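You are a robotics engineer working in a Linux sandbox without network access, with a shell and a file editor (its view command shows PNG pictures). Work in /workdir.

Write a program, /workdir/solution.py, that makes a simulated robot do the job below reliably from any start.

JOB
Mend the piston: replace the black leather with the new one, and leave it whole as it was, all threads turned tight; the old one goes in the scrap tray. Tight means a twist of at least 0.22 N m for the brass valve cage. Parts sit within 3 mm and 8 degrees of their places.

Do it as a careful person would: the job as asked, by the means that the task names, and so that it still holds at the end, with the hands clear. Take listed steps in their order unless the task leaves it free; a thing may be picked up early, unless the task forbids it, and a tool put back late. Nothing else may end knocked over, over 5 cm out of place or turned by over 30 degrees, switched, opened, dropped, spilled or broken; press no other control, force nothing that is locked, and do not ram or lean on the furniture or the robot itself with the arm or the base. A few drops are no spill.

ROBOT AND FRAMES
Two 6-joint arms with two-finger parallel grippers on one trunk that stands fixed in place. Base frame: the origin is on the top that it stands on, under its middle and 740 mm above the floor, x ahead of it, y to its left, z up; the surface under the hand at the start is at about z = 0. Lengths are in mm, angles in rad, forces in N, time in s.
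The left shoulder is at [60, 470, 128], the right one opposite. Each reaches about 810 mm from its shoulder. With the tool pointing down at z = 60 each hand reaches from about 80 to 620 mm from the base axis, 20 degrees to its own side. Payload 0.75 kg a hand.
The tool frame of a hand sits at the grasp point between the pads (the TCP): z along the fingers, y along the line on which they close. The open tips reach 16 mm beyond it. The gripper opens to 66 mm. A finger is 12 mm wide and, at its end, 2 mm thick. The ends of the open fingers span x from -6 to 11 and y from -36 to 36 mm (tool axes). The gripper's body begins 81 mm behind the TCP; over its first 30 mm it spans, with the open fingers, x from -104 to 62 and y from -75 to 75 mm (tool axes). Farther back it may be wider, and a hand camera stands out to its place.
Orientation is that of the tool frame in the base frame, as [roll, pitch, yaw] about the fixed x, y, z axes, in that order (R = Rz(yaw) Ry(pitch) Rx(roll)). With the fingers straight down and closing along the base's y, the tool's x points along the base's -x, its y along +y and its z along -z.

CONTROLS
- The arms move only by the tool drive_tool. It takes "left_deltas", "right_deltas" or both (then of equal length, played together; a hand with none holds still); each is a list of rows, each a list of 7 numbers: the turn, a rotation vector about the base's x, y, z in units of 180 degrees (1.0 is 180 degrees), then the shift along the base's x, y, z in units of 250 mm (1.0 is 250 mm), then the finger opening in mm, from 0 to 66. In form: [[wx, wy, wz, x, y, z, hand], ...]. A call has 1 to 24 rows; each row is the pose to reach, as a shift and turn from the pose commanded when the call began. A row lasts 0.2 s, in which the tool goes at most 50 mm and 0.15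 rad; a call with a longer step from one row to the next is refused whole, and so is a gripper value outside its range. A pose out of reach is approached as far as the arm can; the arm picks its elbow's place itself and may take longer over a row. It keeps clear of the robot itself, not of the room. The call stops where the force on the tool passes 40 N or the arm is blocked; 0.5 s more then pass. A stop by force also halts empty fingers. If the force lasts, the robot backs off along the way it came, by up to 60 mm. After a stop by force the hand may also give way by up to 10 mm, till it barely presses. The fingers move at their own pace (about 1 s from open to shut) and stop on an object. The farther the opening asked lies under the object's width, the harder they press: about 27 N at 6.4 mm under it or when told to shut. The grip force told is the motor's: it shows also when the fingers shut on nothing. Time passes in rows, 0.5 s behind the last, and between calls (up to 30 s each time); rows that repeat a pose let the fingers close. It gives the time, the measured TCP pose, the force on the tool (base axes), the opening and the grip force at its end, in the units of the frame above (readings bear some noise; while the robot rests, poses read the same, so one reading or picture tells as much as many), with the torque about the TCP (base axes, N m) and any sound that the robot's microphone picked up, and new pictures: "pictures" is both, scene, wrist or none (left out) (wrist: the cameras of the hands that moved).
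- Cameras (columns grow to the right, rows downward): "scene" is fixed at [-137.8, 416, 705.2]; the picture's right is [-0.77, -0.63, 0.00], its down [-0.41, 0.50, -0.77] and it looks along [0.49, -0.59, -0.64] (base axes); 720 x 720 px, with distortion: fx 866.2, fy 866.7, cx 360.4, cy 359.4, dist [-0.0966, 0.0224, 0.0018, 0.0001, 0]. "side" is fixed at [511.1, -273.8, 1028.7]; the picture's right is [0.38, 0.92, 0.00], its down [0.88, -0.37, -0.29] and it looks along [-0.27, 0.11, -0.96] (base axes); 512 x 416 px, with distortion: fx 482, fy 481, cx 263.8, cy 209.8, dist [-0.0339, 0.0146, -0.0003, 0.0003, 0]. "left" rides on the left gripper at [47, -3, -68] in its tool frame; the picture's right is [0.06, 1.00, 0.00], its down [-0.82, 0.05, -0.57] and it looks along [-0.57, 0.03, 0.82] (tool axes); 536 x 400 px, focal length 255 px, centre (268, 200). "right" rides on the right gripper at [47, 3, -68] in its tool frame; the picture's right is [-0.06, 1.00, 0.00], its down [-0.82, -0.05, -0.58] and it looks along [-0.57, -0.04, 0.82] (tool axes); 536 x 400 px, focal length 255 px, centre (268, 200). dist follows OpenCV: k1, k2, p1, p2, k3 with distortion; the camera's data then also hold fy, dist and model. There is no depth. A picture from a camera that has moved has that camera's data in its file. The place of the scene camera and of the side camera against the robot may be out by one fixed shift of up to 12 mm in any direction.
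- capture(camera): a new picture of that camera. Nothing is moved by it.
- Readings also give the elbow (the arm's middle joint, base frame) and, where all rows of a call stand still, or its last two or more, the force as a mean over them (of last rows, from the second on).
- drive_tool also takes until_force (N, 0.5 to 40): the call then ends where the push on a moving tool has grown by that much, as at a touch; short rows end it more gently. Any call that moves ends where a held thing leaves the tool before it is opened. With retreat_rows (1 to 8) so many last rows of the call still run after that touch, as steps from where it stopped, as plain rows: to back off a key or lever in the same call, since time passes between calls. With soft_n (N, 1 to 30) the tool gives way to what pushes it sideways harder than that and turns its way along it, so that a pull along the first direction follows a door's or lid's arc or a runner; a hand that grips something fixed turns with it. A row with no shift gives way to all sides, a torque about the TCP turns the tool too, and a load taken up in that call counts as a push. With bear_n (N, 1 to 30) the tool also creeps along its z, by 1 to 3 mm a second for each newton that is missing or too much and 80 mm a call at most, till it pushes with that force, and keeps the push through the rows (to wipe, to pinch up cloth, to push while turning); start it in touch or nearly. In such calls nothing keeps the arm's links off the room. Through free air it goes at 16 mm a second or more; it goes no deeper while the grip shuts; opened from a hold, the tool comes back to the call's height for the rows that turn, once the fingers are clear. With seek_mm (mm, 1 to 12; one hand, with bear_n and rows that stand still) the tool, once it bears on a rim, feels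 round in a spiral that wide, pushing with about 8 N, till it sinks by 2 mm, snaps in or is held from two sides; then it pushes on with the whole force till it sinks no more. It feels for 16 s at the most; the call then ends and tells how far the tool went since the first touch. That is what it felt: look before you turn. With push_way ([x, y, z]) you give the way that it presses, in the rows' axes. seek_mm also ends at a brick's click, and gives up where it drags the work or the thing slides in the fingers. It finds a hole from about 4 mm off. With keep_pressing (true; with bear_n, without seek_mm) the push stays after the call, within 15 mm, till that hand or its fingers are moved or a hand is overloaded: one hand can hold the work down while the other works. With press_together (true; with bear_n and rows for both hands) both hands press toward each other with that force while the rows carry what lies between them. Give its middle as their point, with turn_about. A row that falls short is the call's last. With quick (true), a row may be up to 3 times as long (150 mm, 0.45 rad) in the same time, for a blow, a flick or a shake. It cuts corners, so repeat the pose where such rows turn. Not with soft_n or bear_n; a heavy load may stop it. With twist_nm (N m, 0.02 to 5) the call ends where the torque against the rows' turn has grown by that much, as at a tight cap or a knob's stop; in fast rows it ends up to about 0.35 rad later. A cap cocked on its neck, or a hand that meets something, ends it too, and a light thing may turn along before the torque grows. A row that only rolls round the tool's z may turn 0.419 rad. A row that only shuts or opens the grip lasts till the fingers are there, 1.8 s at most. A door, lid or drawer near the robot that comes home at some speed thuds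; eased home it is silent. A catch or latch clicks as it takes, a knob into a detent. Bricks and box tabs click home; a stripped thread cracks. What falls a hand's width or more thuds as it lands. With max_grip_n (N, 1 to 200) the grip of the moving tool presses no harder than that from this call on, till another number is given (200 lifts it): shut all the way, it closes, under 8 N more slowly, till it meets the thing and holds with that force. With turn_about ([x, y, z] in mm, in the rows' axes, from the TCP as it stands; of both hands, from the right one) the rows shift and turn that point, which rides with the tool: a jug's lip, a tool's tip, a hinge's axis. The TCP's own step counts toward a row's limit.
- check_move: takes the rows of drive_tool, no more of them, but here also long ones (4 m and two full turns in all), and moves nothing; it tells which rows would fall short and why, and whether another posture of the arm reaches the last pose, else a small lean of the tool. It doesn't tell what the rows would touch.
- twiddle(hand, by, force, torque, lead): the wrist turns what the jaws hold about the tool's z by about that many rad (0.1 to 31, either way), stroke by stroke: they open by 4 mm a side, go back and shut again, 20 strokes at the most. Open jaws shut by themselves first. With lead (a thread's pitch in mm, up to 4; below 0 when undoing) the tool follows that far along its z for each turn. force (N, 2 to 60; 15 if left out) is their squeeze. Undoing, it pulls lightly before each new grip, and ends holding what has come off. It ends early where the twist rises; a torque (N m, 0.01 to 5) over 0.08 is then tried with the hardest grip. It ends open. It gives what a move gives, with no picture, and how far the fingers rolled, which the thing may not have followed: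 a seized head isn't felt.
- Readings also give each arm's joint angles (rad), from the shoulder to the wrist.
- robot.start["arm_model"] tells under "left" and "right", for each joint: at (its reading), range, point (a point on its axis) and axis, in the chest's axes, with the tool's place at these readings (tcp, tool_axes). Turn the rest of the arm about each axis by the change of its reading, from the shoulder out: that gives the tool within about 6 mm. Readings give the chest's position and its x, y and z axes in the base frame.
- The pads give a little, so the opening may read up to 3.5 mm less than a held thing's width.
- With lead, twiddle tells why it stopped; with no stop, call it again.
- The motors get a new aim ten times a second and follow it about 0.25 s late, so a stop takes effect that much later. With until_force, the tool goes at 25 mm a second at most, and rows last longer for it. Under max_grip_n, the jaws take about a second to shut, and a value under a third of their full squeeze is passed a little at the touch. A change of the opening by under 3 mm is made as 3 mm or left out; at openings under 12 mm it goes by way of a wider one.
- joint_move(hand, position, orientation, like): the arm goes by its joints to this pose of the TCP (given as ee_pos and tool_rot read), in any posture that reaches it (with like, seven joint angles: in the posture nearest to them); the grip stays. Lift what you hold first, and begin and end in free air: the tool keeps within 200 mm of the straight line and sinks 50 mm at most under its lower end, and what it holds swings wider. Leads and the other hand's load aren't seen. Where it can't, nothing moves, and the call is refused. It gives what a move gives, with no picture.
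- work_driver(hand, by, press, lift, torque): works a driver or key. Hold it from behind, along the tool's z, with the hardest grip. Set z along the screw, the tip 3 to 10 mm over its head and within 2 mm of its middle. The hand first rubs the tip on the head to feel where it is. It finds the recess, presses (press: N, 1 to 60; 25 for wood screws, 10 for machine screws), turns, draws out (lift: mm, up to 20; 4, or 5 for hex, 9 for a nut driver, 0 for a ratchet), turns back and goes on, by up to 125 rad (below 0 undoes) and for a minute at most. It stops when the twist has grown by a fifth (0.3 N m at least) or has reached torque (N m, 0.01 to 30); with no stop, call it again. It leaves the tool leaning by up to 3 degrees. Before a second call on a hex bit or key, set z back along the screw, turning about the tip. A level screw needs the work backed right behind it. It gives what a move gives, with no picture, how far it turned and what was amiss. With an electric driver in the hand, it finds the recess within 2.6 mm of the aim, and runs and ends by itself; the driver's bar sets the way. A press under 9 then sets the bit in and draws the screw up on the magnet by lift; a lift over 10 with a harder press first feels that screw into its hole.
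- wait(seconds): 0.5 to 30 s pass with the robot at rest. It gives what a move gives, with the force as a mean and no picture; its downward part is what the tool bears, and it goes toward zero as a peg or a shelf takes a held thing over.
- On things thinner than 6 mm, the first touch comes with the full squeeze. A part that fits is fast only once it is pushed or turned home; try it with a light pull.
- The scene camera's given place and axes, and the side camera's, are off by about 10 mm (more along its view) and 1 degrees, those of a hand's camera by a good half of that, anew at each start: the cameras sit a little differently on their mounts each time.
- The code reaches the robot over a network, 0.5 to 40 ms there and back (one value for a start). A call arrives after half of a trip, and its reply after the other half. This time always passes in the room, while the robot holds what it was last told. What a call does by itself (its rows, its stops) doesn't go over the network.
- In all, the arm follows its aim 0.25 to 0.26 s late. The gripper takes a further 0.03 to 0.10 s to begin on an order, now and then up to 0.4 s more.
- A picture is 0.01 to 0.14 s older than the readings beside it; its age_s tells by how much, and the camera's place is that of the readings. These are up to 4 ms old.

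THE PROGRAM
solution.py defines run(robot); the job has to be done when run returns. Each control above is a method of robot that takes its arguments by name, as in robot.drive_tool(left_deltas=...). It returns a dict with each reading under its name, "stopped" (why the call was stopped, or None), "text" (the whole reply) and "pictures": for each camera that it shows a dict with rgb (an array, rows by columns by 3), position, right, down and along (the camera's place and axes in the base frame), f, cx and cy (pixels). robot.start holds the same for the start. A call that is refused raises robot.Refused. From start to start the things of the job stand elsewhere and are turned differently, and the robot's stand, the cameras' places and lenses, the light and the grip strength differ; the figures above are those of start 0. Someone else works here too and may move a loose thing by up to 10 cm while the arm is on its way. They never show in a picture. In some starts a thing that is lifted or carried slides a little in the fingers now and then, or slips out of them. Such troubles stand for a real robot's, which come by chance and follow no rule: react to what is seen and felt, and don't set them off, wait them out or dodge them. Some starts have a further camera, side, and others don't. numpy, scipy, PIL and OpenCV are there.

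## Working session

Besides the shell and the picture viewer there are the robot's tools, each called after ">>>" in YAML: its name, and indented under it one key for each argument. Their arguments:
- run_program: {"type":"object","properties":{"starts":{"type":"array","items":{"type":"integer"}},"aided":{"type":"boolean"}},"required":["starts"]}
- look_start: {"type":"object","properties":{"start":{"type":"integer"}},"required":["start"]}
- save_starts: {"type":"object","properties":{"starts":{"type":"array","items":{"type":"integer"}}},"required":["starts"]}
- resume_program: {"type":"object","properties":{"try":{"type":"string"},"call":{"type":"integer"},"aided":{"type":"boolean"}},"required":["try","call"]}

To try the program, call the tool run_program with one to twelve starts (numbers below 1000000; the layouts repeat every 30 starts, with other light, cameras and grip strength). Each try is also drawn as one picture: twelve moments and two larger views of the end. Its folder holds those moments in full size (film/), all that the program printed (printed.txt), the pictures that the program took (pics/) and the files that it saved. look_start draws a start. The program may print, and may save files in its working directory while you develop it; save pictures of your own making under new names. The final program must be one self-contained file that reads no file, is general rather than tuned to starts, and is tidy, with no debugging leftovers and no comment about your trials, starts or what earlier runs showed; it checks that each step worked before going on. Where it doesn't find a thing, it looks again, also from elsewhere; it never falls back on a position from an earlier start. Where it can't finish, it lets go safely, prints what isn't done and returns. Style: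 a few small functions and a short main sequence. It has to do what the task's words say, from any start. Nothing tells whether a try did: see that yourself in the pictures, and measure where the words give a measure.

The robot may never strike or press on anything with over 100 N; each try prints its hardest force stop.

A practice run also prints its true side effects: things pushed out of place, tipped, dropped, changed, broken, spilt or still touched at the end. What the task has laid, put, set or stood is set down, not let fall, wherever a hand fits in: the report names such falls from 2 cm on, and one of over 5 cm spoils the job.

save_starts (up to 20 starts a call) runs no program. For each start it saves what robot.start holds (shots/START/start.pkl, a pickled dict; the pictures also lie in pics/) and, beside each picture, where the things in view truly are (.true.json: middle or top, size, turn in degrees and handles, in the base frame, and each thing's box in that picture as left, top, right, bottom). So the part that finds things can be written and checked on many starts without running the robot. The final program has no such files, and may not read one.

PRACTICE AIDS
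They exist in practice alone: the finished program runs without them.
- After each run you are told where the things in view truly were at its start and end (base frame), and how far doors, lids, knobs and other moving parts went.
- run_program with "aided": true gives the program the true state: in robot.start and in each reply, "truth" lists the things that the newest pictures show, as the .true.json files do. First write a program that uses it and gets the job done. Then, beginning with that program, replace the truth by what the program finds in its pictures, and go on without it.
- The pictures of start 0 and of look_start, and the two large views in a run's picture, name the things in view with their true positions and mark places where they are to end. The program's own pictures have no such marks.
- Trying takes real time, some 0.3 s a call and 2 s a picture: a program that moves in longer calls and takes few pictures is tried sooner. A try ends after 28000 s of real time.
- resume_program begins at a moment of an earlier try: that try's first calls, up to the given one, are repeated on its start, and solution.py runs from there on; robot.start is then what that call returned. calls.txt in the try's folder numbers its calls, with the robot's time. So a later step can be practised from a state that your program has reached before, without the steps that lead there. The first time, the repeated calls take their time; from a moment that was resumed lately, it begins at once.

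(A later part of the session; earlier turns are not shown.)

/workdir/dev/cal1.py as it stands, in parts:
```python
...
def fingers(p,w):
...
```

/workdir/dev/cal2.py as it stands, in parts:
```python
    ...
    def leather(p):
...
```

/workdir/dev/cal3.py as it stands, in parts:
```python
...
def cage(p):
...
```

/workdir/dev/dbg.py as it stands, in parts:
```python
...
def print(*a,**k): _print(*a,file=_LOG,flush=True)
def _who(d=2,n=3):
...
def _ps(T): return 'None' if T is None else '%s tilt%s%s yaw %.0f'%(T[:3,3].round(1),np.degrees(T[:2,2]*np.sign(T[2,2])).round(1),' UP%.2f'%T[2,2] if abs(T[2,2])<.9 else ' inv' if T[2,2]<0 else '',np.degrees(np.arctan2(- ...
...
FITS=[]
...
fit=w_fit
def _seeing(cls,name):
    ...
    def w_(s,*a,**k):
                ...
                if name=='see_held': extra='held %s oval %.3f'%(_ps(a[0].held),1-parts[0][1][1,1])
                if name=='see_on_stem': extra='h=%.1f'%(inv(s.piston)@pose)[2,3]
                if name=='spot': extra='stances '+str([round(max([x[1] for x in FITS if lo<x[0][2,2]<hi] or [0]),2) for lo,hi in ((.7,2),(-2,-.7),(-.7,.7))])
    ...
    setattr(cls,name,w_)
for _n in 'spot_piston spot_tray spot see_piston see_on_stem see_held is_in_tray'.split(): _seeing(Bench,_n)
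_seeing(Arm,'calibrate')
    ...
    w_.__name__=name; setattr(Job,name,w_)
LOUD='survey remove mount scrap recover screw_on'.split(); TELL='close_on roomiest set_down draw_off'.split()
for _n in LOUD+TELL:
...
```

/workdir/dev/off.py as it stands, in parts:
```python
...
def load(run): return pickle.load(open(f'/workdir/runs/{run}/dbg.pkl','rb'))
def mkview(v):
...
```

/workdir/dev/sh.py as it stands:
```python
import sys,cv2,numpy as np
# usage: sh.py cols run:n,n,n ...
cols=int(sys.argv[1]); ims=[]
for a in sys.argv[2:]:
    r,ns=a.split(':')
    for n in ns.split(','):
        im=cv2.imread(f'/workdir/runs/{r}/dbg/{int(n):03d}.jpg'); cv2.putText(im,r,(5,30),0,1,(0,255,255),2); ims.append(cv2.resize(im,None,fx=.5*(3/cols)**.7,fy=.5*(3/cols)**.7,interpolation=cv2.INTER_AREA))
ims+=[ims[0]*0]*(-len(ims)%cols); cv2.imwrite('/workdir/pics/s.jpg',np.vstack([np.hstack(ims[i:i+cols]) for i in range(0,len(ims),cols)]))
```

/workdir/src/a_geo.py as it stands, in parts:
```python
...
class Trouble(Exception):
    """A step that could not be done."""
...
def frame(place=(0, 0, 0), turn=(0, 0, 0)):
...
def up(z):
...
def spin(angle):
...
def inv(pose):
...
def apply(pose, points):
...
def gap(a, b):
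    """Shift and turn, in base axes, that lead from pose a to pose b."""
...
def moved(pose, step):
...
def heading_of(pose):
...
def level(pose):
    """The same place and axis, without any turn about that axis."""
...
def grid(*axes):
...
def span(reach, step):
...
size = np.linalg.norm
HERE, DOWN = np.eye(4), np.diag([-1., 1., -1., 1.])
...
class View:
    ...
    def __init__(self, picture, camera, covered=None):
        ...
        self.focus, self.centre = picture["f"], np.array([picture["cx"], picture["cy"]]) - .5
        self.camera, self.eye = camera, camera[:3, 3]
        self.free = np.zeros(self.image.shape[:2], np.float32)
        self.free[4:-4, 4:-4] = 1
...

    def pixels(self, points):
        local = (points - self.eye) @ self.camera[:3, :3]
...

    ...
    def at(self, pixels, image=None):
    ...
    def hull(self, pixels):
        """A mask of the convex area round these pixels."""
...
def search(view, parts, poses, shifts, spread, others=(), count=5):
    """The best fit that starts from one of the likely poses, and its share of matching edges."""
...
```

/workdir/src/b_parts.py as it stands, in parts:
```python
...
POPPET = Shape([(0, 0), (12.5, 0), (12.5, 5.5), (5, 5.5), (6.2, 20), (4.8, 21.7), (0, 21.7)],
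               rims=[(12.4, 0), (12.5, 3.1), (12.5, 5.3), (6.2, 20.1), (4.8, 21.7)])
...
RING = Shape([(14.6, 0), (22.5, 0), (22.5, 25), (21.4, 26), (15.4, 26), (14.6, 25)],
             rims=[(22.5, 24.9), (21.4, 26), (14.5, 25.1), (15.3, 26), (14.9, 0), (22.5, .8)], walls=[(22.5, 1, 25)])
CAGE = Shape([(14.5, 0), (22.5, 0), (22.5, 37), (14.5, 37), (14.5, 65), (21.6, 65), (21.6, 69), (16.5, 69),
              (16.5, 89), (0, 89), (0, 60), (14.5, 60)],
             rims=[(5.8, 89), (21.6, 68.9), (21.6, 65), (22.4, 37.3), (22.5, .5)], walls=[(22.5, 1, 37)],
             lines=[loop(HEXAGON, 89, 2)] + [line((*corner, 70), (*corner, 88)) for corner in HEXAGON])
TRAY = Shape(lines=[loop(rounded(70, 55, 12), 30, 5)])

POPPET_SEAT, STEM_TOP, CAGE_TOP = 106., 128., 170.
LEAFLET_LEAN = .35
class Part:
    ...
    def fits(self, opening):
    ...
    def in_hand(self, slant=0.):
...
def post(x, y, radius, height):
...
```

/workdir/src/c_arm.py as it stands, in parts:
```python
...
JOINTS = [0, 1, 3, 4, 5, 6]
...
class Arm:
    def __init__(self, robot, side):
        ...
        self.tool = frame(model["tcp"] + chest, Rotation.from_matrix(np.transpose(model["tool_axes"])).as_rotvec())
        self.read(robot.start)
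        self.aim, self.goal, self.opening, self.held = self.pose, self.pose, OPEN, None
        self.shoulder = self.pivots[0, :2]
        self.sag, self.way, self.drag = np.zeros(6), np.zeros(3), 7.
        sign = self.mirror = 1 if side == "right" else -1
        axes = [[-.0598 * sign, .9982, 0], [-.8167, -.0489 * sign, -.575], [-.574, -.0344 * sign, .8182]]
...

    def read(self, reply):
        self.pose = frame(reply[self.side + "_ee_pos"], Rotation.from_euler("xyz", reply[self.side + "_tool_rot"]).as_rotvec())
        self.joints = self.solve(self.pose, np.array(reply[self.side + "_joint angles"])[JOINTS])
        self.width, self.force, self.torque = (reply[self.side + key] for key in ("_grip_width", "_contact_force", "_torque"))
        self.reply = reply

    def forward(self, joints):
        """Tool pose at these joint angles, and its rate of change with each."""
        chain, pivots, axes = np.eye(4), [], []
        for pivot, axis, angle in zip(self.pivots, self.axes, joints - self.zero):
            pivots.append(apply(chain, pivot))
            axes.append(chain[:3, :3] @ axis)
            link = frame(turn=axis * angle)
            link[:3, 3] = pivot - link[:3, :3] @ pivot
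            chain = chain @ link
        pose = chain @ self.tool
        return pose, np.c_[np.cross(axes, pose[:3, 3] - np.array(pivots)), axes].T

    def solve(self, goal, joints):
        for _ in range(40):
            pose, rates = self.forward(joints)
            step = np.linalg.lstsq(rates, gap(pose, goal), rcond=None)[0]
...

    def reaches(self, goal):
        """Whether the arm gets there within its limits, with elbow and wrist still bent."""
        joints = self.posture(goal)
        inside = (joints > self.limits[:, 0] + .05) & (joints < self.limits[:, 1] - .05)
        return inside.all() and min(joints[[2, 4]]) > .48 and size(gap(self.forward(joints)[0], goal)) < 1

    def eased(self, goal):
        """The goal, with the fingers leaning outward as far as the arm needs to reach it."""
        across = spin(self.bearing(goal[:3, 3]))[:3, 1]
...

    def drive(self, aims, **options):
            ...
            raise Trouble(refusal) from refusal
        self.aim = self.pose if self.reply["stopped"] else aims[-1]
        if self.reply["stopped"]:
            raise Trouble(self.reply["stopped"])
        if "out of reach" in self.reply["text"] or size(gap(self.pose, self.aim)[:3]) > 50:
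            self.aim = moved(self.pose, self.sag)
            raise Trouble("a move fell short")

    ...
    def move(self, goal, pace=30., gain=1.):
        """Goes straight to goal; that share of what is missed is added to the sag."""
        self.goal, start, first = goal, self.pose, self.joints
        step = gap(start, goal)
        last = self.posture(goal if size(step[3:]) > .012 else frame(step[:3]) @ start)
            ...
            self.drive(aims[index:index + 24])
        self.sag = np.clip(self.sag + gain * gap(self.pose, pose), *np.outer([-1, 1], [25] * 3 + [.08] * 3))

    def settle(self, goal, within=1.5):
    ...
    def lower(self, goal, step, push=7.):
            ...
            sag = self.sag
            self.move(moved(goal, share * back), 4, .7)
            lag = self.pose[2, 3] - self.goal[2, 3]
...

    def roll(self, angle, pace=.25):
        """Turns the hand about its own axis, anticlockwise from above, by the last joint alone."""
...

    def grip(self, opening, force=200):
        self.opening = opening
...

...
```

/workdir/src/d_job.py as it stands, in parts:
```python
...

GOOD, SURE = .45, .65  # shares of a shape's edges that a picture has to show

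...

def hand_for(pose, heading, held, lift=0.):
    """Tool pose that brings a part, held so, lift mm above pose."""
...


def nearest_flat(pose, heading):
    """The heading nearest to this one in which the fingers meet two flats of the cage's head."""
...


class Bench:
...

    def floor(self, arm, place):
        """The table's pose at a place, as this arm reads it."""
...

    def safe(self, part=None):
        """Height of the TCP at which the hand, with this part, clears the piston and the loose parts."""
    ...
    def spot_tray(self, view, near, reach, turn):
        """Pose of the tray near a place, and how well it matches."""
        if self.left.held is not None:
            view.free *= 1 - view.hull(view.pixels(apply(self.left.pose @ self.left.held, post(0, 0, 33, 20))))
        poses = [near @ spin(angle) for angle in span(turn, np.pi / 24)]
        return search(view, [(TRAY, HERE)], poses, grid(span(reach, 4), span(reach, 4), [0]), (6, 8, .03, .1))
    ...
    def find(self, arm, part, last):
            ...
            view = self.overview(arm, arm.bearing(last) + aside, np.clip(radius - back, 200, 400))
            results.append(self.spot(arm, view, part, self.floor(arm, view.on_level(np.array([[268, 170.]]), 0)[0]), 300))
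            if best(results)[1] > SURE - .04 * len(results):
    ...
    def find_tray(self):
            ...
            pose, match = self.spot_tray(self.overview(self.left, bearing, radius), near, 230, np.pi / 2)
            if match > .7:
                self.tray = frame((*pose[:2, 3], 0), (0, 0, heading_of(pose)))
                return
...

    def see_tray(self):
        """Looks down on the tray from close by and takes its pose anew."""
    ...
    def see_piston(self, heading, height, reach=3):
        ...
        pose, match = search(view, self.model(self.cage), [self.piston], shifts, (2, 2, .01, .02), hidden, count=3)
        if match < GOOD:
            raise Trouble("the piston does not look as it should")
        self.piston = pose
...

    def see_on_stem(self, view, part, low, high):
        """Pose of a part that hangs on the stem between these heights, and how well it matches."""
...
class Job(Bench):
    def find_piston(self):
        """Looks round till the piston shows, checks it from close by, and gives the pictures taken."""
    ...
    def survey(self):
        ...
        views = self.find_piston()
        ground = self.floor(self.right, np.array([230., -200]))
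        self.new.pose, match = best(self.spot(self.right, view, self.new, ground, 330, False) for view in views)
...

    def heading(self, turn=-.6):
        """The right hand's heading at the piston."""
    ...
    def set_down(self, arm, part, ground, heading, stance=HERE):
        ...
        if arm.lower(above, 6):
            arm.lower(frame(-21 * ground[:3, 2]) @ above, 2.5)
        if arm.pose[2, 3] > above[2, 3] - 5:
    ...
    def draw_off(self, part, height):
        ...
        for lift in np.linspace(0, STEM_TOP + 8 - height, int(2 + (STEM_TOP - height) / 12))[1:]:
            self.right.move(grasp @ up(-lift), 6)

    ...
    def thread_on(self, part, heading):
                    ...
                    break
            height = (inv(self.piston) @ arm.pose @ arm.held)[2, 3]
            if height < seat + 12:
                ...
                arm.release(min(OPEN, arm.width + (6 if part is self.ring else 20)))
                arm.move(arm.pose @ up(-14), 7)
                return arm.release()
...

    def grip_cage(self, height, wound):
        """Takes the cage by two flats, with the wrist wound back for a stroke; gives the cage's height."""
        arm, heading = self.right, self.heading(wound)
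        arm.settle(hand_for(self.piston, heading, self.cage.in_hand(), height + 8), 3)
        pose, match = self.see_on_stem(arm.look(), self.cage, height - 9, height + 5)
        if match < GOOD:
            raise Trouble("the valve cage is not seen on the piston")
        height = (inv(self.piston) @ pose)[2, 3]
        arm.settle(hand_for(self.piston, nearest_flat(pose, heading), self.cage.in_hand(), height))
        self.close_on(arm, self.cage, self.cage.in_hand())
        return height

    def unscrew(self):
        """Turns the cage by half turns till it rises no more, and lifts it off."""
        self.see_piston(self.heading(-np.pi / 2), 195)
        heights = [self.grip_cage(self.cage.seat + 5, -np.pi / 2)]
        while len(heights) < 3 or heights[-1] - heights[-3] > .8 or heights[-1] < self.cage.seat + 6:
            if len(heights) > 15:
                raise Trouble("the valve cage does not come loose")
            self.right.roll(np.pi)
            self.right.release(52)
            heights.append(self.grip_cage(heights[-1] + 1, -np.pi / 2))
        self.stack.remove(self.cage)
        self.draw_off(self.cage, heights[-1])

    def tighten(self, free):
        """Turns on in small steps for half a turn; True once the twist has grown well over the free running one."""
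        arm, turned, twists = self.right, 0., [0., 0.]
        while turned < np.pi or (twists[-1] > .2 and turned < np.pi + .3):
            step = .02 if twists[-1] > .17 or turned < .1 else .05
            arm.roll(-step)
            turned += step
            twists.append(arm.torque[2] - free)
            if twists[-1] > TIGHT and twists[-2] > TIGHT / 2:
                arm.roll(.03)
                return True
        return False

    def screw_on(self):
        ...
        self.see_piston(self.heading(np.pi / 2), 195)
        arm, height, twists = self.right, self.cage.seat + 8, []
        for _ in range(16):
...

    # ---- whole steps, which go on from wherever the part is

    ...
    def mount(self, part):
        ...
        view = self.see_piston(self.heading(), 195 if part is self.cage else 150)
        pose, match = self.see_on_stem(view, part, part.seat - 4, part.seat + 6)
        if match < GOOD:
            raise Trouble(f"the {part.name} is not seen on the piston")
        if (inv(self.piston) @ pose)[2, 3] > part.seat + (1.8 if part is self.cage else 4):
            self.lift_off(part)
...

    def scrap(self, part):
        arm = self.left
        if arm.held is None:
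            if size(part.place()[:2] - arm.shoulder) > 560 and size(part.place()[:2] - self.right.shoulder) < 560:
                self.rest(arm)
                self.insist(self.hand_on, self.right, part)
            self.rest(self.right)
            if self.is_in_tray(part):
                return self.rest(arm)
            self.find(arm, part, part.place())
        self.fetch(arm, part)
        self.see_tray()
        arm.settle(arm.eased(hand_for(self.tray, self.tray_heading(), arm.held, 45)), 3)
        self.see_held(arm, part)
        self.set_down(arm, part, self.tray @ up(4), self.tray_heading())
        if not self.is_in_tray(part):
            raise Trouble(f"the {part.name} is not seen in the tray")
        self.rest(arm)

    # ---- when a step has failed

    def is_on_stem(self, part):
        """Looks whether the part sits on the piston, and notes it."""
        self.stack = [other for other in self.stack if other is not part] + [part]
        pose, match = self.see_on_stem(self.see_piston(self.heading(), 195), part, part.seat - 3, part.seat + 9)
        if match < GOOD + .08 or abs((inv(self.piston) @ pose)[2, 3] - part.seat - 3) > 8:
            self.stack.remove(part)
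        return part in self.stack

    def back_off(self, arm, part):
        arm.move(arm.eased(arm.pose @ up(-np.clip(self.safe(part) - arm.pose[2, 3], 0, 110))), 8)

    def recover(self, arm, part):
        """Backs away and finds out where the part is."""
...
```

```bash
cd /workdir && python3 - <<'E'
import glob,re,numpy as np
np.set_printoptions(precision=1,suppress=True,linewidth=200)
dd=[]
for f in sorted(glob.glob('runs/02[2-5]_start*/log.txt')):
    t=open(f).read()
    u=[float(x) for x in re.findall(r'grip_cage<unscrew .*h=(\S+)',t)]; s=[float(x) for x in re.findall(r'grip_cage<screw_on .*h=(\S+)',t)]; e=[float(x) for x in re.findall(r'see_on_stem<mount.*h=(\S+)',t)]
    if len(u)>8:
        d=np.array(u[2:9])-u[:7]; dd+=list(d); print(f[5:16],'un',u[0],u[8:12],'min2 %.1f'%d.min(),'on',s[:2],s[-2:],len(s),'checks',e)
print(np.mean(dd),np.std(dd))
E
```

```text
022_start0/ un 71.5 [79.4, 79.5, 79.6] min2 1.8 on [80.6, 79.7] [73.7, 72.5] 9 checks [38.2, 42.0, 68.0, 72.1]
022_start1/ un 72.0 [79.7, 79.9, 79.8] min2 1.8 on [80.4, 79.3] [73.5, 72.3] 9 checks [39.0, 43.6, 68.3, 71.8]
022_start11 un 71.6 [79.4, 79.7, 79.8] min2 1.6 on [80.2, 79.3] [73.3, 72.5] 9 checks [38.7, 43.4, 68.2, 71.2]
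022_start13 un 71.8 [79.9, 79.6] min2 1.8 on [] [] 0 checks [38.1, 39.5]
022_start3/ un 72.5 [80.1, 80.2, 80.3] min2 1.8 on [79.9, 79.2] [73.3, 72.1] 9 checks [38.9, 44.3, 43.6, 68.1, 71.6]
024_start11 un 71.6 [79.7, 79.5, 79.6] min2 1.9 on [80.4, 79.5] [73.6, 72.6] 9 checks [39.4, 43.0, 68.1, 71.0]
024_start13 un 72.2 [79.9, 79.9, 80.1] min2 1.8 on [80.8, 79.6] [73.5, 72.5] 9 checks [38.1, 44.9, 68.3, 71.6]
024_start18 un 71.8 [79.9, 80.1, 80.1] min2 1.8 on [80.5, 79.4] [73.3, 72.4] 9 checks [37.8, 43.3, 68.2, 72.3]
024_start2/ un 71.7 [79.6, 79.9, 79.9] min2 1.7 on [] [] 0 checks []
024_start20 un 71.8 [79.7, 79.8, 79.4] min2 1.7 on [80.3, 79.1] [73.2, 72.0] 9 checks [37.4, 41.8, 68.5, 72.2]
024_start22 un 72.0 [80.0, 80.0] min2 1.5 on [80.1, 79.3] [73.3, 72.3] 9 checks [39.0, 45.3, 68.4, 71.6]
024_start28 un 71.7 [79.7, 79.6, 79.7] min2 1.8 on [] [] 0 checks []
024_start3/ un 72.4 [80.3, 80.2, 80.3] min2 1.7 on [79.2, 78.5] [72.5, 71.1] 9 checks [38.0, 43.4, 68.0, 72.6]
025_start10 un 72.0 [80.2, 80.0, 79.9] min2 1.8 on [80.4, 79.3] [73.5, 72.5] 9 checks [38.6, 43.5, 68.2, 71.9]
025_start13 un 72.0 [80.2, 80.1, 80.2] min2 1.9 on [80.5, 79.4] [73.4, 72.5] 9 checks [37.7, 43.1, 68.2, 71.7]
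025_start2/ un 71.7 [79.9, 79.9, 79.9] min2 1.8 on [] [] 0 checks []
025_start20 un 71.9 [80.0, 80.1] min2 1.8 on [80.0, 79.0] [72.8, 71.9] 9 checks [38.7, 43.3, 68.4, 72.3]
025_start22 un 72.6 [80.5, 80.1] min2 1.6 on [80.3, 78.9] [73.4, 72.1] 9 checks [39.1, 47.9, 44.5, 68.5, 71.4]
025_start28 un 72.0 [80.0, 80.1, 80.1] min2 1.8 on [] [] 0 checks []
025_start29 un 72.6 [80.4, 80.3, 80.4] min2 1.6 on [] [] 0 checks []
025_start5/ un 72.1 [80.0, 80.4, 80.0] min2 1.7 on [80.5, 79.5] [73.4, 72.5] 9 checks [71.8]
025_start6/ un 72.2 [79.9, 80.2, 80.2] min2 1.8 on [80.6, 79.4] [73.4, 72.5] 9 checks [38.4, 42.9, 68.8, 71.8]
025_start7/ un 69.3 [77.4, 77.7, 78.2, 77.8] min2 1.4 on [] [] 0 checks []
025_start8/ un 71.5 [79.8, 79.8, 80.1] min2 1.8 on [79.8, 78.8] [72.8, 71.7] 9 checks [38.7, 42.3, 68.0, 71.0]
025_start9/ un 71.9 [80.1, 79.9] min2 1.8 on [80.4, 79.6] [73.3, 72.5] 9 checks [38.4, 43.3, 69.0, 72.0]
2.0102857142857147 0.19125877330817243
```

```bash
cd /workdir && grep -n "see_held<scrap" runs/025_start20/log.txt | head -2 | cut -c1-150; n=$(grep "see_held<scrap" runs/025_start20/log.txt | head -1 | sed 's/ *\[\([0-9]*\).*/\1/'); python3 dev/sh.py 3 025_start20:62,67,68,$n 025_start2:26,29 025_start5:26,28,29
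```

```text
159:  [96/v86] see_held<scrap<run m=0.32 [390.  -65.8  55.7] tilt[-15.5  17.1] yaw -1 held [ 2.  0. 21.] tilt[ 0. -0.] inv yaw 0 oval 0.000 2.6s
```

View /workdir/pics/s.jpg

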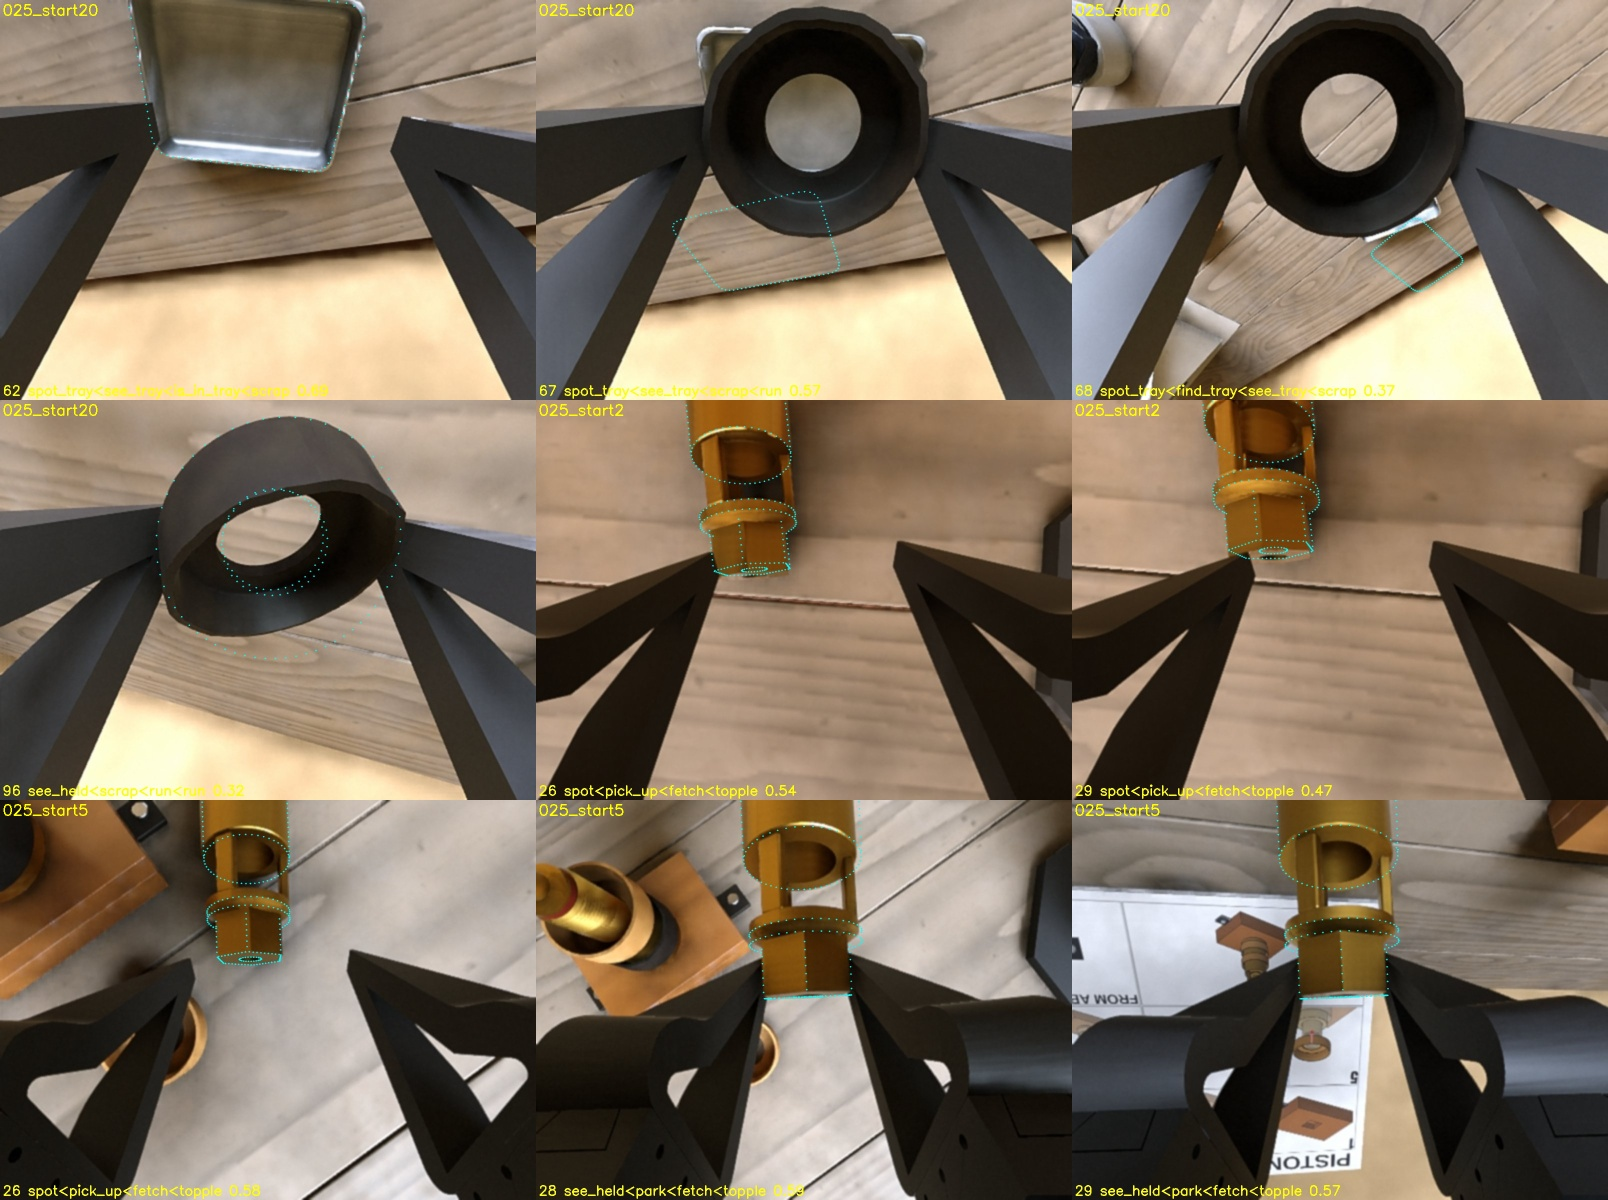

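```bash
cd /workdir && grep -h "find_tray<survey" runs/02[2-5]_start*/log.txt | sed 's/.*m=\([0-9.]*\).*/\1/' | sort | tr '\n' ' '; cp -r src src_v3 && python3 - <<'E'
def sub(path, old, new):
    s=open(path).read(); assert s.count(old)==1,(path,s.count(old),old); open(path,'w').write(s.replace(old,new))
def cut(path, a, b, new):
    s=open(path).read(); i=s.index(a); j=s.index(b,i); open(path,'w').write(s[:i]+new+s[j:])
A,B,C,D,R=['src/'+f for f in 'a_geo.py b_parts.py c_arm.py d_job.py e_run.py'.split()]
# ---- arm
cut(C,"        self.read(robot.start)\n","        sign = self.mirror",'''        self.shoulder, self.skew = self.pivots[0, :2], np.zeros(3)
        self.read(robot.start)
        self.aim, self.goal, self.opening, self.held = self.told, self.pose, OPEN, None
        self.sag, self.free_sag, self.way, self.drag = np.zeros(6), np.zeros(6), np.zeros(3), 7.
''')
cut(C,"    def read(self, reply):","    def forward(",'''    def read(self, reply):
        """Takes the readings: the hand's pose as the motors tell it, and with its true lean."""
        turn = Rotation.from_euler("xyz", reply[self.side + "_tool_rot"])
        self.told = frame(reply[self.side + "_ee_pos"], turn.as_rotvec())
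        self.pose = self.turned(self.told, self.skew)
        self.joints = self.solve(self.told, np.array(reply[self.side + "_joint angles"])[JOINTS])
        self.width, self.force, self.torque = (reply[self.side + key] for key in ("_grip_width", "_contact_force", "_torque"))
        self.reply = reply

    def turned(self, pose, turn):
        """The pose, turned on the spot about axes that swing with the shoulder."""
        return moved(pose, np.r_[0, 0, 0, apply(spin(self.bearing(pose[:3, 3])), turn)])

    def trim(self, upright):
        """Learns the hand's true lean from a thing that stands upright; gives that thing's pose anew."""
        before = self.pose
        self.skew = self.skew + apply(spin(-self.bearing(before[:3, 3])), np.cross(upright[:3, 2], [0, 0, 1]))
        self.read(self.reply)
        return self.pose @ inv(before) @ upright

''')
cut(C,"    def reaches(self, goal):","    def eased(",'''    def reaches(self, goal):
        """Whether the arm gets there within its limits, with elbow and wrist bent and clear of the shoulder."""
        joints = self.posture(goal)
        inside = (joints > self.limits[:, 0] + .05) & (joints < self.limits[:, 1] - .05)
        clear = size(apply(goal, (0, 0, -180))[:2] - self.shoulder) > 140 or goal[2, 3] > 200
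        return inside.all() and clear and min(joints[[2, 4]]) > .48 and size(gap(self.forward(joints)[0], goal)) < 1

''')
sub(C,'''        self.aim = self.pose if self.reply["stopped"] else aims[-1]''','''        self.aim = self.told if self.reply["stopped"] else aims[-1]''')
sub(C,'''size(gap(self.pose, self.aim)[:3]) > 50:
            self.aim = moved(self.pose, self.sag)''','''size(gap(self.told, self.aim)[:3]) > 50:
            self.aim = moved(self.told, self.sag)''')
sub(C,'''        self.goal, start, first = goal, self.pose, self.joints
''','''        self.goal, goal, start, first = goal, self.turned(goal, -self.skew), self.told, self.joints
''')
sub(C,'''        self.sag = np.clip(self.sag + gain * gap(self.pose, pose), *np.outer([-1, 1], [25] * 3 + [.08] * 3))
''','''        self.sag = np.clip(self.sag + gain * gap(self.told, pose), *np.outer([-1, 1], [25] * 3 + [.08] * 3))
        if gain == 1:
            self.free_sag = self.sag

    def creep(self, goal, pace=4.):
        """A short move near or in touch with something, in which no sideways push can build up."""
        self.move(goal, pace, .7)
        self.sag = self.free_sag + np.clip(self.sag - self.free_sag, *np.outer([-1, 1], [2, 2, 25, .02, .02, .02]))
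''')
sub(C,"self.move(moved(goal, share * back), 4, .7)","self.creep(moved(goal, share * back))")
cut(C,"    def roll(self, angle","    def grip(",'''    def roll(self, angle, **options):
        """Turns the hand about its own axis, anticlockwise from above, by the last joint alone."""
        count = int(1 + abs(angle) / .18)
        self.drive([self.aim @ spin(-angle * row / count) for row in range(1, count + 1)], **options)

''')
# ---- job
sub(D,"GOOD, SURE = .45, .65  # shares of a shape's edges that a picture has to show","GOOD, SURE = .45, .65  # shares of a shape's edges that a picture has to show")
cut(D,"def hand_for(","def nearest_flat",'''def floor(place):
    """The table's pose under a place."""
    return frame((*place[:2], 0))


def hand_for(pose, heading, held, lift=0.):
    """Tool pose that brings a part, held so, lift mm above pose."""
    return level(pose) @ spin(heading) @ up(lift) @ inv(held)


''')
cut(D,"    def floor(self, arm, place):","    def safe(","")
s=open(D).read().replace("self.floor(arm, ","floor(").replace("self.floor(self.right, ","floor("); open(D,'w').write(s)
sub(D,'''        if self.left.held is not None:
            view.free *= 1 - view.hull(view.pixels(apply(self.left.pose @ self.left.held, post(0, 0, 33, 20))))
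''','')
sub(D,"            if match > .7:\n","            if match > .78:\n")
cut(D,"    def see_tray(self):","    def see_on_stem(",'''    def look_past(self, arm):
        """A picture in which a leather in the hand counts as covered, like the fingers."""
        view = arm.look()
        if arm.held is not None:
            view.free *= 1 - view.hull(view.pixels(apply(arm.pose @ arm.held, post(0, 0, 32, 20))))
        return view

    def vantage(self, height):
        """The left hand's pose at that height from which the tray and its surroundings show best."""
        arm, view, options = self.left, self.look_past(self.left), []
        rim = apply(self.tray, np.vstack([TRAY.fixed[:, :3], TRAY.fixed[:, :3] * [1.3, 1.3, 1]]))
        for offset in grid(np.arange(-300, 1, 20), span(60, 30), [height]):
            pose = floor(self.tray[:3, 3]) @ spin(arm.bearing(self.tray[:3, 3])) @ frame(offset) @ DOWN
            shown = view.at(view.pixels(apply(arm.pose @ inv(pose), rim)), view.free).mean()
            options.append((.12 * size(offset[:2]) - 100 * shown, pose))
        return self.roomiest(arm, self.worn, options)[0]

    def see_tray(self):
        """Looks at the tray from near by and takes its pose anew; with a load in the way, only if it has moved."""
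        arm = self.left
        for height in (170, 220, 260, 170, 220):
            arm.travel(self.vantage(height), self.safe(self.worn), 5)
            view = self.look_past(arm)
            pose, match = self.spot_tray(view, floor(self.tray[:3, 3]) @ spin(heading_of(self.tray)), 110, .55)
            if match > SURE:
                in_place = size(gap(self.tray, pose)[:2]) < 25
                if arm.held is None or not in_place:
                    self.tray = pose
                if in_place:
                    return view
            elif arm.held is None:
                self.find_tray()
        raise Trouble("the scrap tray is not seen clearly")

    def see_top(self, view):
        """Pose of the cage or, where that is off, of the poppet, and its match; the body may lean in its block."""
        capped, results = self.cage in self.stack, []
        shape, seat = (CAGE, self.cage.seat + 4) if capped else (POPPET, POPPET_SEAT)
        for lean in (0, .19):
            poses = [self.piston @ up(SOCKET) @ frame(turn=turn) @ up(seat - SOCKET)
                     for turn in grid(span(lean, .06), span(lean, .06), span(.53 * capped, .26))]
            results.append(search(view, [(shape, HERE)], poses, grid(span(6, 1.2), span(6, 1.2), span(6, 1.5)), (3, 3, .02, .1)))
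            if best(results)[1] > SURE:
                break
        return best(results)

''')
sub(B,"POPPET_SEAT, STEM_TOP, CAGE_TOP = 106., 128., 170.","SOCKET, POPPET_SEAT, STEM_TOP, CAGE_TOP = 22., 106., 128., 170.")
cut(D,"    def find_piston(self):","    def heading(self, turn",'''    def straighten(self, top):
        """Takes the top of a body that is cocked in its block, and stands it upright."""
        arm, capped = self.right, self.cage in self.stack
        heading, reach = (nearest_flat(top, self.heading()), self.cage.grip) if capped else (self.heading(), 4)
        grasp = hand_for(top, heading, DOWN, reach)
        arm.settle(grasp @ up(-25), 2.5)
        arm.lower(grasp, 9)
        arm.grip(0, 12)
        arm.settle(hand_for(self.piston, heading, DOWN, size(grasp[:3, 3] - self.piston[:3, 3]) - 2), 2.5)
        arm.release()
        arm.move(up(30) @ arm.pose, 10)

    def see_piston(self, heading, height, reach=3):
        """Looks down on the piston with the empty hand, takes its pose anew, and sees that it stands straight."""
        shifts = grid(span(reach, 1 + reach // 20), span(reach, 1 + reach // 20), span(reach * .6 + 1.5, 1.5 + reach // 10))
        for _ in range(3):
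            self.right.travel(level(self.piston) @ spin(heading) @ up(height) @ DOWN, self.safe())
            view, parts = self.right.look(), self.model(self.cage)
            hidden = [(CAGE, self.piston @ up(self.cage.seat))] if self.cage in self.stack else []
            pose, match = search(view, parts, [self.piston], shifts, (2, 2, .01, .02), hidden, count=3)
            if match < GOOD - .12:
                break
            self.piston = pose
            top, shown = self.see_top(view)
            place = inv(pose) @ top
            if shown > GOOD and size(apply(place, (0, 0, 70 if hidden else 10))[:2]) > (12 if hidden else 7):
                self.straighten(top)
                continue
            if min(match, shown) < GOOD:
                break
            parts += [(CAGE, up(place[2, 3]) @ spin(heading_of(place)))] if hidden else []
            self.piston = self.right.trim(fit([view], parts, pose, (2, 2, .015, .02))[0])
            return view.seen_from(self.right.pose @ self.right.mount)
        raise Trouble("the piston does not look as it should")

    def find_piston(self):
        """Looks round till the piston shows, and checks it from close by."""
        for place in [(.9, 270), (.5, 250), (1.25, 340), (.75, 350), (.1, 250), (1.5, 250), (.75, 220), (.4, 340)]:
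            self.piston, match = self.spot_piston(self.overview(self.right, *place))
            if match > GOOD + .05:
                with suppress(Trouble):
                    self.see_piston(self.heading(), 250, 24)
                    return self.see_piston(self.heading(), 195, 5)
        raise Trouble("the piston was not found")

    def survey(self):
        """Finds the tray, the piston, the leaflet and the new leather."""
        for arm in (self.left, self.right):
            if not arm.calibrate(arm.robot.start["pictures"][arm.side]):
                self.overview(arm, arm.bearing(arm.pose[:3, 3]), 250)
                arm.calibrate(arm.reply["pictures"][arm.side])
        self.find_tray()
        self.rest(self.left)
        self.find_piston()
        results = []
        for place in [(1., 260), (.6, 250), (.2, 250)]:
            view = self.overview(self.right, *place)
            self.note_leaflet(view)
            results.append(self.spot(self.right, view, self.new, floor((230, -200)), 330, False))
        self.new.pose, match = best(results)
        if match < SURE - .1:
            self.find(self.right, self.new, self.piston[:3, 3])

''')
sub(A,'''    def pixels(self, points):''','''    def seen_from(self, camera):
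        self.camera, self.eye = camera, camera[:3, 3]
        return self

    def pixels(self, points):''')
sub(A,'''        self.camera, self.eye = camera, camera[:3, 3]
        self.free =''','''        self.seen_from(camera)
        self.free =''')
sub(D,'''            if match < GOOD:
                self.find(arm, part, part.place())''','''            if match < GOOD - .1:
                self.find(arm, part, part.place())''')
sub(D,"arm.lower(frame(-21 * ground[:3, 2]) @ above, 2.5)","arm.lower(up(-24) @ above, 2.5)")
sub(D,"self.right.move(grasp @ up(-lift), 6)","self.right.creep(up(lift) @ grasp, 6)")
sub(D,"arm.move(arm.pose @ up(-14), 7)","arm.creep(up(14) @ arm.pose, 7)")
cut(D,"    def grip_cage(self","    def tighten(",'''    def grip_cage(self, height, wound):
        """Takes the cage by two flats, with the wrist wound back for a stroke; gives the cage's height."""
        arm, heading = self.right, self.heading(wound)
        arm.settle(hand_for(self.piston, heading, self.cage.in_hand(), height + 8), 3)
        pose, match = self.see_on_stem(arm.look(), self.cage, height - 9, height + 5)
        if match < GOOD:
            raise Trouble("the valve cage is not seen on the piston")
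        arm.settle(frame(apply(pose, (0, 0, self.cage.grip))) @ spin(nearest_flat(pose, heading)) @ DOWN)
        self.close_on(arm, self.cage, self.cage.in_hand())
        return self.height_of(pose)

    def stroke(self, angle):
        """Turns the held cage on its thread; False where it binds."""
        try:
            self.right.roll(angle, twist_nm=.3)
        except Trouble:
            if not self.cage.fits(self.right.width):
                raise
            return False
        return True

    def unscrew(self):
        """Turns the cage by half turns till it rises no more, and lifts it off."""
        self.see_piston(self.heading(-np.pi / 2), 195)
        heights = [self.grip_cage(self.cage.seat + 5, -np.pi / 2)]
        while len(heights) < 3 or heights[-1] - heights[-3] > 1 or heights[-1] < self.cage.seat + 5:
            if len(heights) > 15:
                raise Trouble("the valve cage does not come loose")
            if heights[-1] < self.cage.seat + 2:
                self.right.roll(np.pi)
            else:
                self.stroke(np.pi)
            self.right.release(52)
            heights.append(self.grip_cage(heights[-1] + 1, -np.pi / 2))
        self.stack.remove(self.cage)
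        self.draw_off(self.cage, heights[-1])

''')
cut(D,"        arm, height, twists = self.right, self.cage.seat + 8, []","    # ---- whole steps",'''        arm, height, twists, runs = self.right, self.cage.seat + 8, [], True
        for _ in range(16):
            height = self.grip_cage(height - 1, np.pi / 2)
            if runs and height > self.cage.seat + 2:
                runs = self.stroke(-np.pi)
                twists += [arm.torque[2]] * runs
            elif self.tighten(np.clip(np.median(twists or [.1]), 0, .15)):
                return arm.release()
            arm.release(52)
        raise Trouble("the valve cage does not get tight")

''')
sub(D,'''        pose, match = self.see_on_stem(view, part, part.seat - 4, part.seat + 6)''','''        pose, match = self.see_on_stem(view, part, part.seat - 4, part.seat + 9)''')
sub(D,"if (inv(self.piston) @ pose)[2, 3] > part.seat + (1.8 if part is self.cage else 4):","if self.height_of(pose) > part.seat + {CAGE: 2.5, RING: 7}.get(part.shape, 4):")
sub(D,"height = (inv(self.piston) @ arm.pose @ arm.held)[2, 3]","height = self.height_of(arm.pose @ arm.held)")
sub(D,"    def safe(self, part=None):",'''    def height_of(self, pose):
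        return (inv(self.piston) @ pose)[2, 3]

    def safe(self, part=None):''')
cut(D,"    def scrap(self, part):","    # ---- when a step",'''    def scrap(self, part):
        arm = self.left
        if arm.held is not None:
            self.park(arm, part)
        if size(part.place()[:2] - arm.shoulder) > 560 > size(part.place()[:2] - self.right.shoulder):
            self.rest(arm)
            self.insist(self.hand_on, self.right, part)
        self.rest(self.right)
        if not self.is_in_tray(part):
            self.tray = arm.trim(self.tray)
            self.find(arm, part, part.place())
            self.fetch(arm, part)
            self.see_tray()
            ground = floor(self.tray[:3, 3]) @ up(4)
            arm.travel(hand_for(ground, self.tray_heading(), arm.held, 45), 120, 3)
            self.see_held(arm, part)
            self.set_down(arm, part, ground, self.tray_heading())
            if not self.is_in_tray(part):
                raise Trouble(f"the {part.name} is not seen in the tray")
        self.rest(arm)

''')
cut(D,"    def is_on_stem(self, part):","    def back_off(",'''    def is_on_stem(self, part):
        """Looks whether the part sits on the piston, and notes it."""
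        self.stack = [other for other in self.stack if other is not part] + [part]
        with suppress(Trouble):
            pose, match = self.see_on_stem(self.see_piston(self.heading(), 195), part, part.seat - 3, part.seat + 9)
            if match > GOOD + .08 and abs(self.height_of(pose) - part.seat - 3) < 8:
                return True
        self.stack.remove(part)
        self.see_piston(self.heading(), 195)
        return False

''')
# debug
sub('dev/dbg.py',"for _n in 'spot_piston spot_tray spot see_piston see_on_stem see_held is_in_tray'.split(): _seeing(Bench,_n)","for _n in 'spot_piston spot_tray spot see_on_stem see_held is_in_tray see_top'.split(): _seeing(Bench,_n)\n_trim=Arm.trim\ndef w_trim(s,u):\n    r=_trim(s,u); print('  trim',_who(2,2),'m=%.2f'%FITS[-1][1],_ps(u),'->',r[:3,3].round(1),'skew',np.degrees(s.skew).round(1)); return r\nArm.trim=w_trim")
sub('dev/dbg.py',"TELL='close_on roomiest set_down draw_off'.split()","TELL='close_on roomiest set_down draw_off'.split(); LOUD.append('straighten')")
sub('dev/dbg.py',"                if name=='see_on_stem':","                if name=='see_top': extra='off %s'%(inv(s.piston)@pose@up(70 if s.cage in s.stack else 10))[:3,3].round(1)\n                if name=='see_on_stem':")
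E
grep -n "floor\|level(" src/d_job.py | head -40; ./mk.sh
cat > dev/t19.py <<'E'
exec(open('/workdir/dev/off.py').read())
import re
from multiprocessing import Pool
def one(r):
    D=load(r); out=[]; L=open(f'/workdir/runs/{r}/log.txt').read()
    for m in re.finditer(r'\[\d+/v(\d+)\] see_piston<(\w+)\S* m=(\S+) \[(.*?)\] tilt\[(.*?)\] yaw (\S+)',L):
        v=D['views'][int(m[1])]; job=rest(r,v['call'],D); w=mkview(v)
        tr={t['name']:t for t in v['truth'] or [] if 'centre' in t}
        cg=tr.get('brass valve cage'); on=cg and cg['centre'][2]>100
        job.stack=[p for p in job.stack if p is not job.cage]+([job.cage] if on else [])
        tx,ty=np.radians(np.array(m[5].split(),float)); job.piston=frame(np.array(m[4].split(),float),(-ty,tx,0))@spin(np.radians(float(m[6])))
        t=time.time(); top,s=job.see_top(w); off=size(apply(inv(job.piston)@top,(0,0,70 if on else 10))[:2])
        out.append('%s%.2f/%.0f%s'%('C' if on else 'p',s,off,'!' if tr['piston body']['tilt']>3 else ''))
    return r+' '+' '.join(out[:24])
for x in Pool(6).map(one,[f.split('/')[-2] for f in sorted(glob.glob('/workdir/runs/02[45]_start*/log.txt'))]): print(x)
E
nproc; time python3 dev/t19.py
```

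```text
0.81 0.82 0.82 0.87 0.89 0.89 0.89 0.90 0.90 0.91 0.91 0.91 0.91 0.92 0.92 0.92 0.92 0.93 0.93 0.93 0.94 0.94 0.94 0.94 0.94 0.94 0.94 0.95 0.95 0.95 18:def floor(place):
25:    return level(pose) @ spin(heading) @ up(lift) @ inv(held)
107:        cells = np.unique(np.round(view.on_level(pixels, 0) / 15) * 15, axis=0)
153:            results.append(self.spot(arm, view, part, floor(view.on_level(np.array([[268, 170.]]), 0)[0]), 300))
185:            pose = floor(self.tray[:3, 3]) @ spin(arm.bearing(self.tray[:3, 3])) @ frame(offset) @ DOWN
196:            pose, match = self.spot_tray(view, floor(self.tray[:3, 3]) @ spin(heading_of(self.tray)), 110, .55)
221:        near = level(self.piston) @ spin(heading_of(self.right.pose)) @ up((low + high) / 2)
264:            stances = [(4 * abs(turn) + 40 * (slant == .4), level(part.pose @ flip) @ spin(bearing + turn) @ flip, slant)
280:        options = [(costs[index] + 4 * abs(turn), floor(places[index]), arm.bearing(places[index]) + turn)
308:            self.right.travel(level(self.piston) @ spin(heading) @ up(height) @ DOWN, self.safe())
350:            results.append(self.spot(self.right, view, self.new, floor((230, -200)), 330, False))
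375:            pose, match = self.spot(arm, view, part, floor(part.place()), 45)
419:        pose, match = self.spot(arm, arm.look(), part, floor(part.place()), 45)
575:            ground = floor(self.tray[:3, 3]) @ up(4)
2
024_start11 C0.78/0 C0.76/1 C0.75/0 p0.72/1 p0.71/1 p0.71/3 p0.70/1 p0.71/1 p0.70/2 C0.79/2 C0.78/0
024_start13 C0.72/0 C0.73/0 C0.74/0 p0.67/3 p0.70/2 p0.72/1 p0.69/1 p0.71/0 p0.75/2 p0.74/2 p0.72/2 C0.77/1 C0.74/1
024_start18 C0.78/1 C0.78/1 C0.79/1 p0.77/2 p0.81/2 p0.79/2 p0.71/1 p0.71/2 p0.71/1 C0.83/0 C0.78/0
024_start19 C0.70/2 C0.73/1
024_start2 C0.77/0 C0.77/0 C0.80/0
024_start20 C0.76/0 C0.76/0 C0.77/1 p0.67/4 p0.73/2 p0.74/2 p0.71/2 p0.73/1 p0.71/3 C0.80/1 C0.78/4
024_start22 C0.73/1 C0.72/0 C0.75/0 p0.62/1 p0.64/0 p0.66/1 p0.65/1 p0.63/2 p0.63/2 C0.78/2 C0.71/1
024_start28 C0.80/1 C0.80/1 C0.81/1
024_start3 C0.71/1 C0.70/0 C0.71/0 p0.65/4 p0.68/2 p0.69/1 p0.68/1 p0.62/0 p0.61/2 C0.76/1 C0.74/4
024_start4 C0.83/8 C0.81/6
025_start10 C0.76/0 C0.77/0 C0.80/1 p0.74/0 p0.74/1 p0.77/3 p0.73/1 p0.75/2 p0.69/2 C0.82/1 C0.78/2
025_start13 C0.73/3 C0.76/0 C0.74/0 p0.72/1 p0.73/2 p0.70/0 p0.73/2 p0.70/2 p0.69/0 C0.78/0 C0.76/1
025_start2 C0.77/0 C0.77/1 C0.76/1
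025_start20 C0.78/0 C0.76/1 C0.77/0 p0.73/1 p0.77/1 p0.74/0 p0.67/3 p0.72/2 p0.69/4 C0.79/1 C0.76/3
025_start22 C0.71/0 C0.71/0 C0.74/0 p0.65/1 p0.63/2 p0.65/0 p0.65/1 p0.65/1 p0.66/3 p0.68/1 p0.63/1 C0.77/2 C0.73/2
025_start28 C0.78/1 C0.79/0 C0.82/0
025_start29 C0.70/4 C0.73/4 C0.74/0 p0.70/2 p0.72/1 p0.71/0 p0.65/12! p0.64/10! p0.68/11! p0.64/11! p0.68/15! p0.70/16! p0.63/16!
025_start5 C0.70/2 C0.77/0 C0.76/1 C0.82/1 C0.79/1
025_start6 C0.79/1 C0.75/0 C0.78/0 p0.77/1 p0.75/0 p0.79/1 p0.73/0 p0.74/0 p0.77/2 p0.72/0 p0.75/1 C0.80/1 C0.74/1
025_start7 C0.70/6 C0.65/7 C0.72/5 C0.72/2 C0.74/0 C0.73/1 C0.71/2 C0.72/1 C0.74/1 C0.70/2 C0.73/1 C0.72/18! C0.67/18! C0.74/19! C0.71/21! C0.71/22! C0.72/20! C0.73/17! C0.73/20! C0.73/23! C0.72/19! C0.74/22!
025_start8 C0.76/1 C0.74/1 C0.79/0 p0.69/1 p0.72/2 p0.67/0 p0.75/2 p0.75/1 p0.71/3 C0.82/1 C0.77/4
025_start9 C0.72/0 C0.75/0 C0.75/0 p0.62/3 p0.71/3 p0.66/2 p0.74/2 p0.65/2 p0.66/1 C0.80/2 C0.73/2
real	1m24.216s
user	1m44.782s
sys	0m11.395s
```

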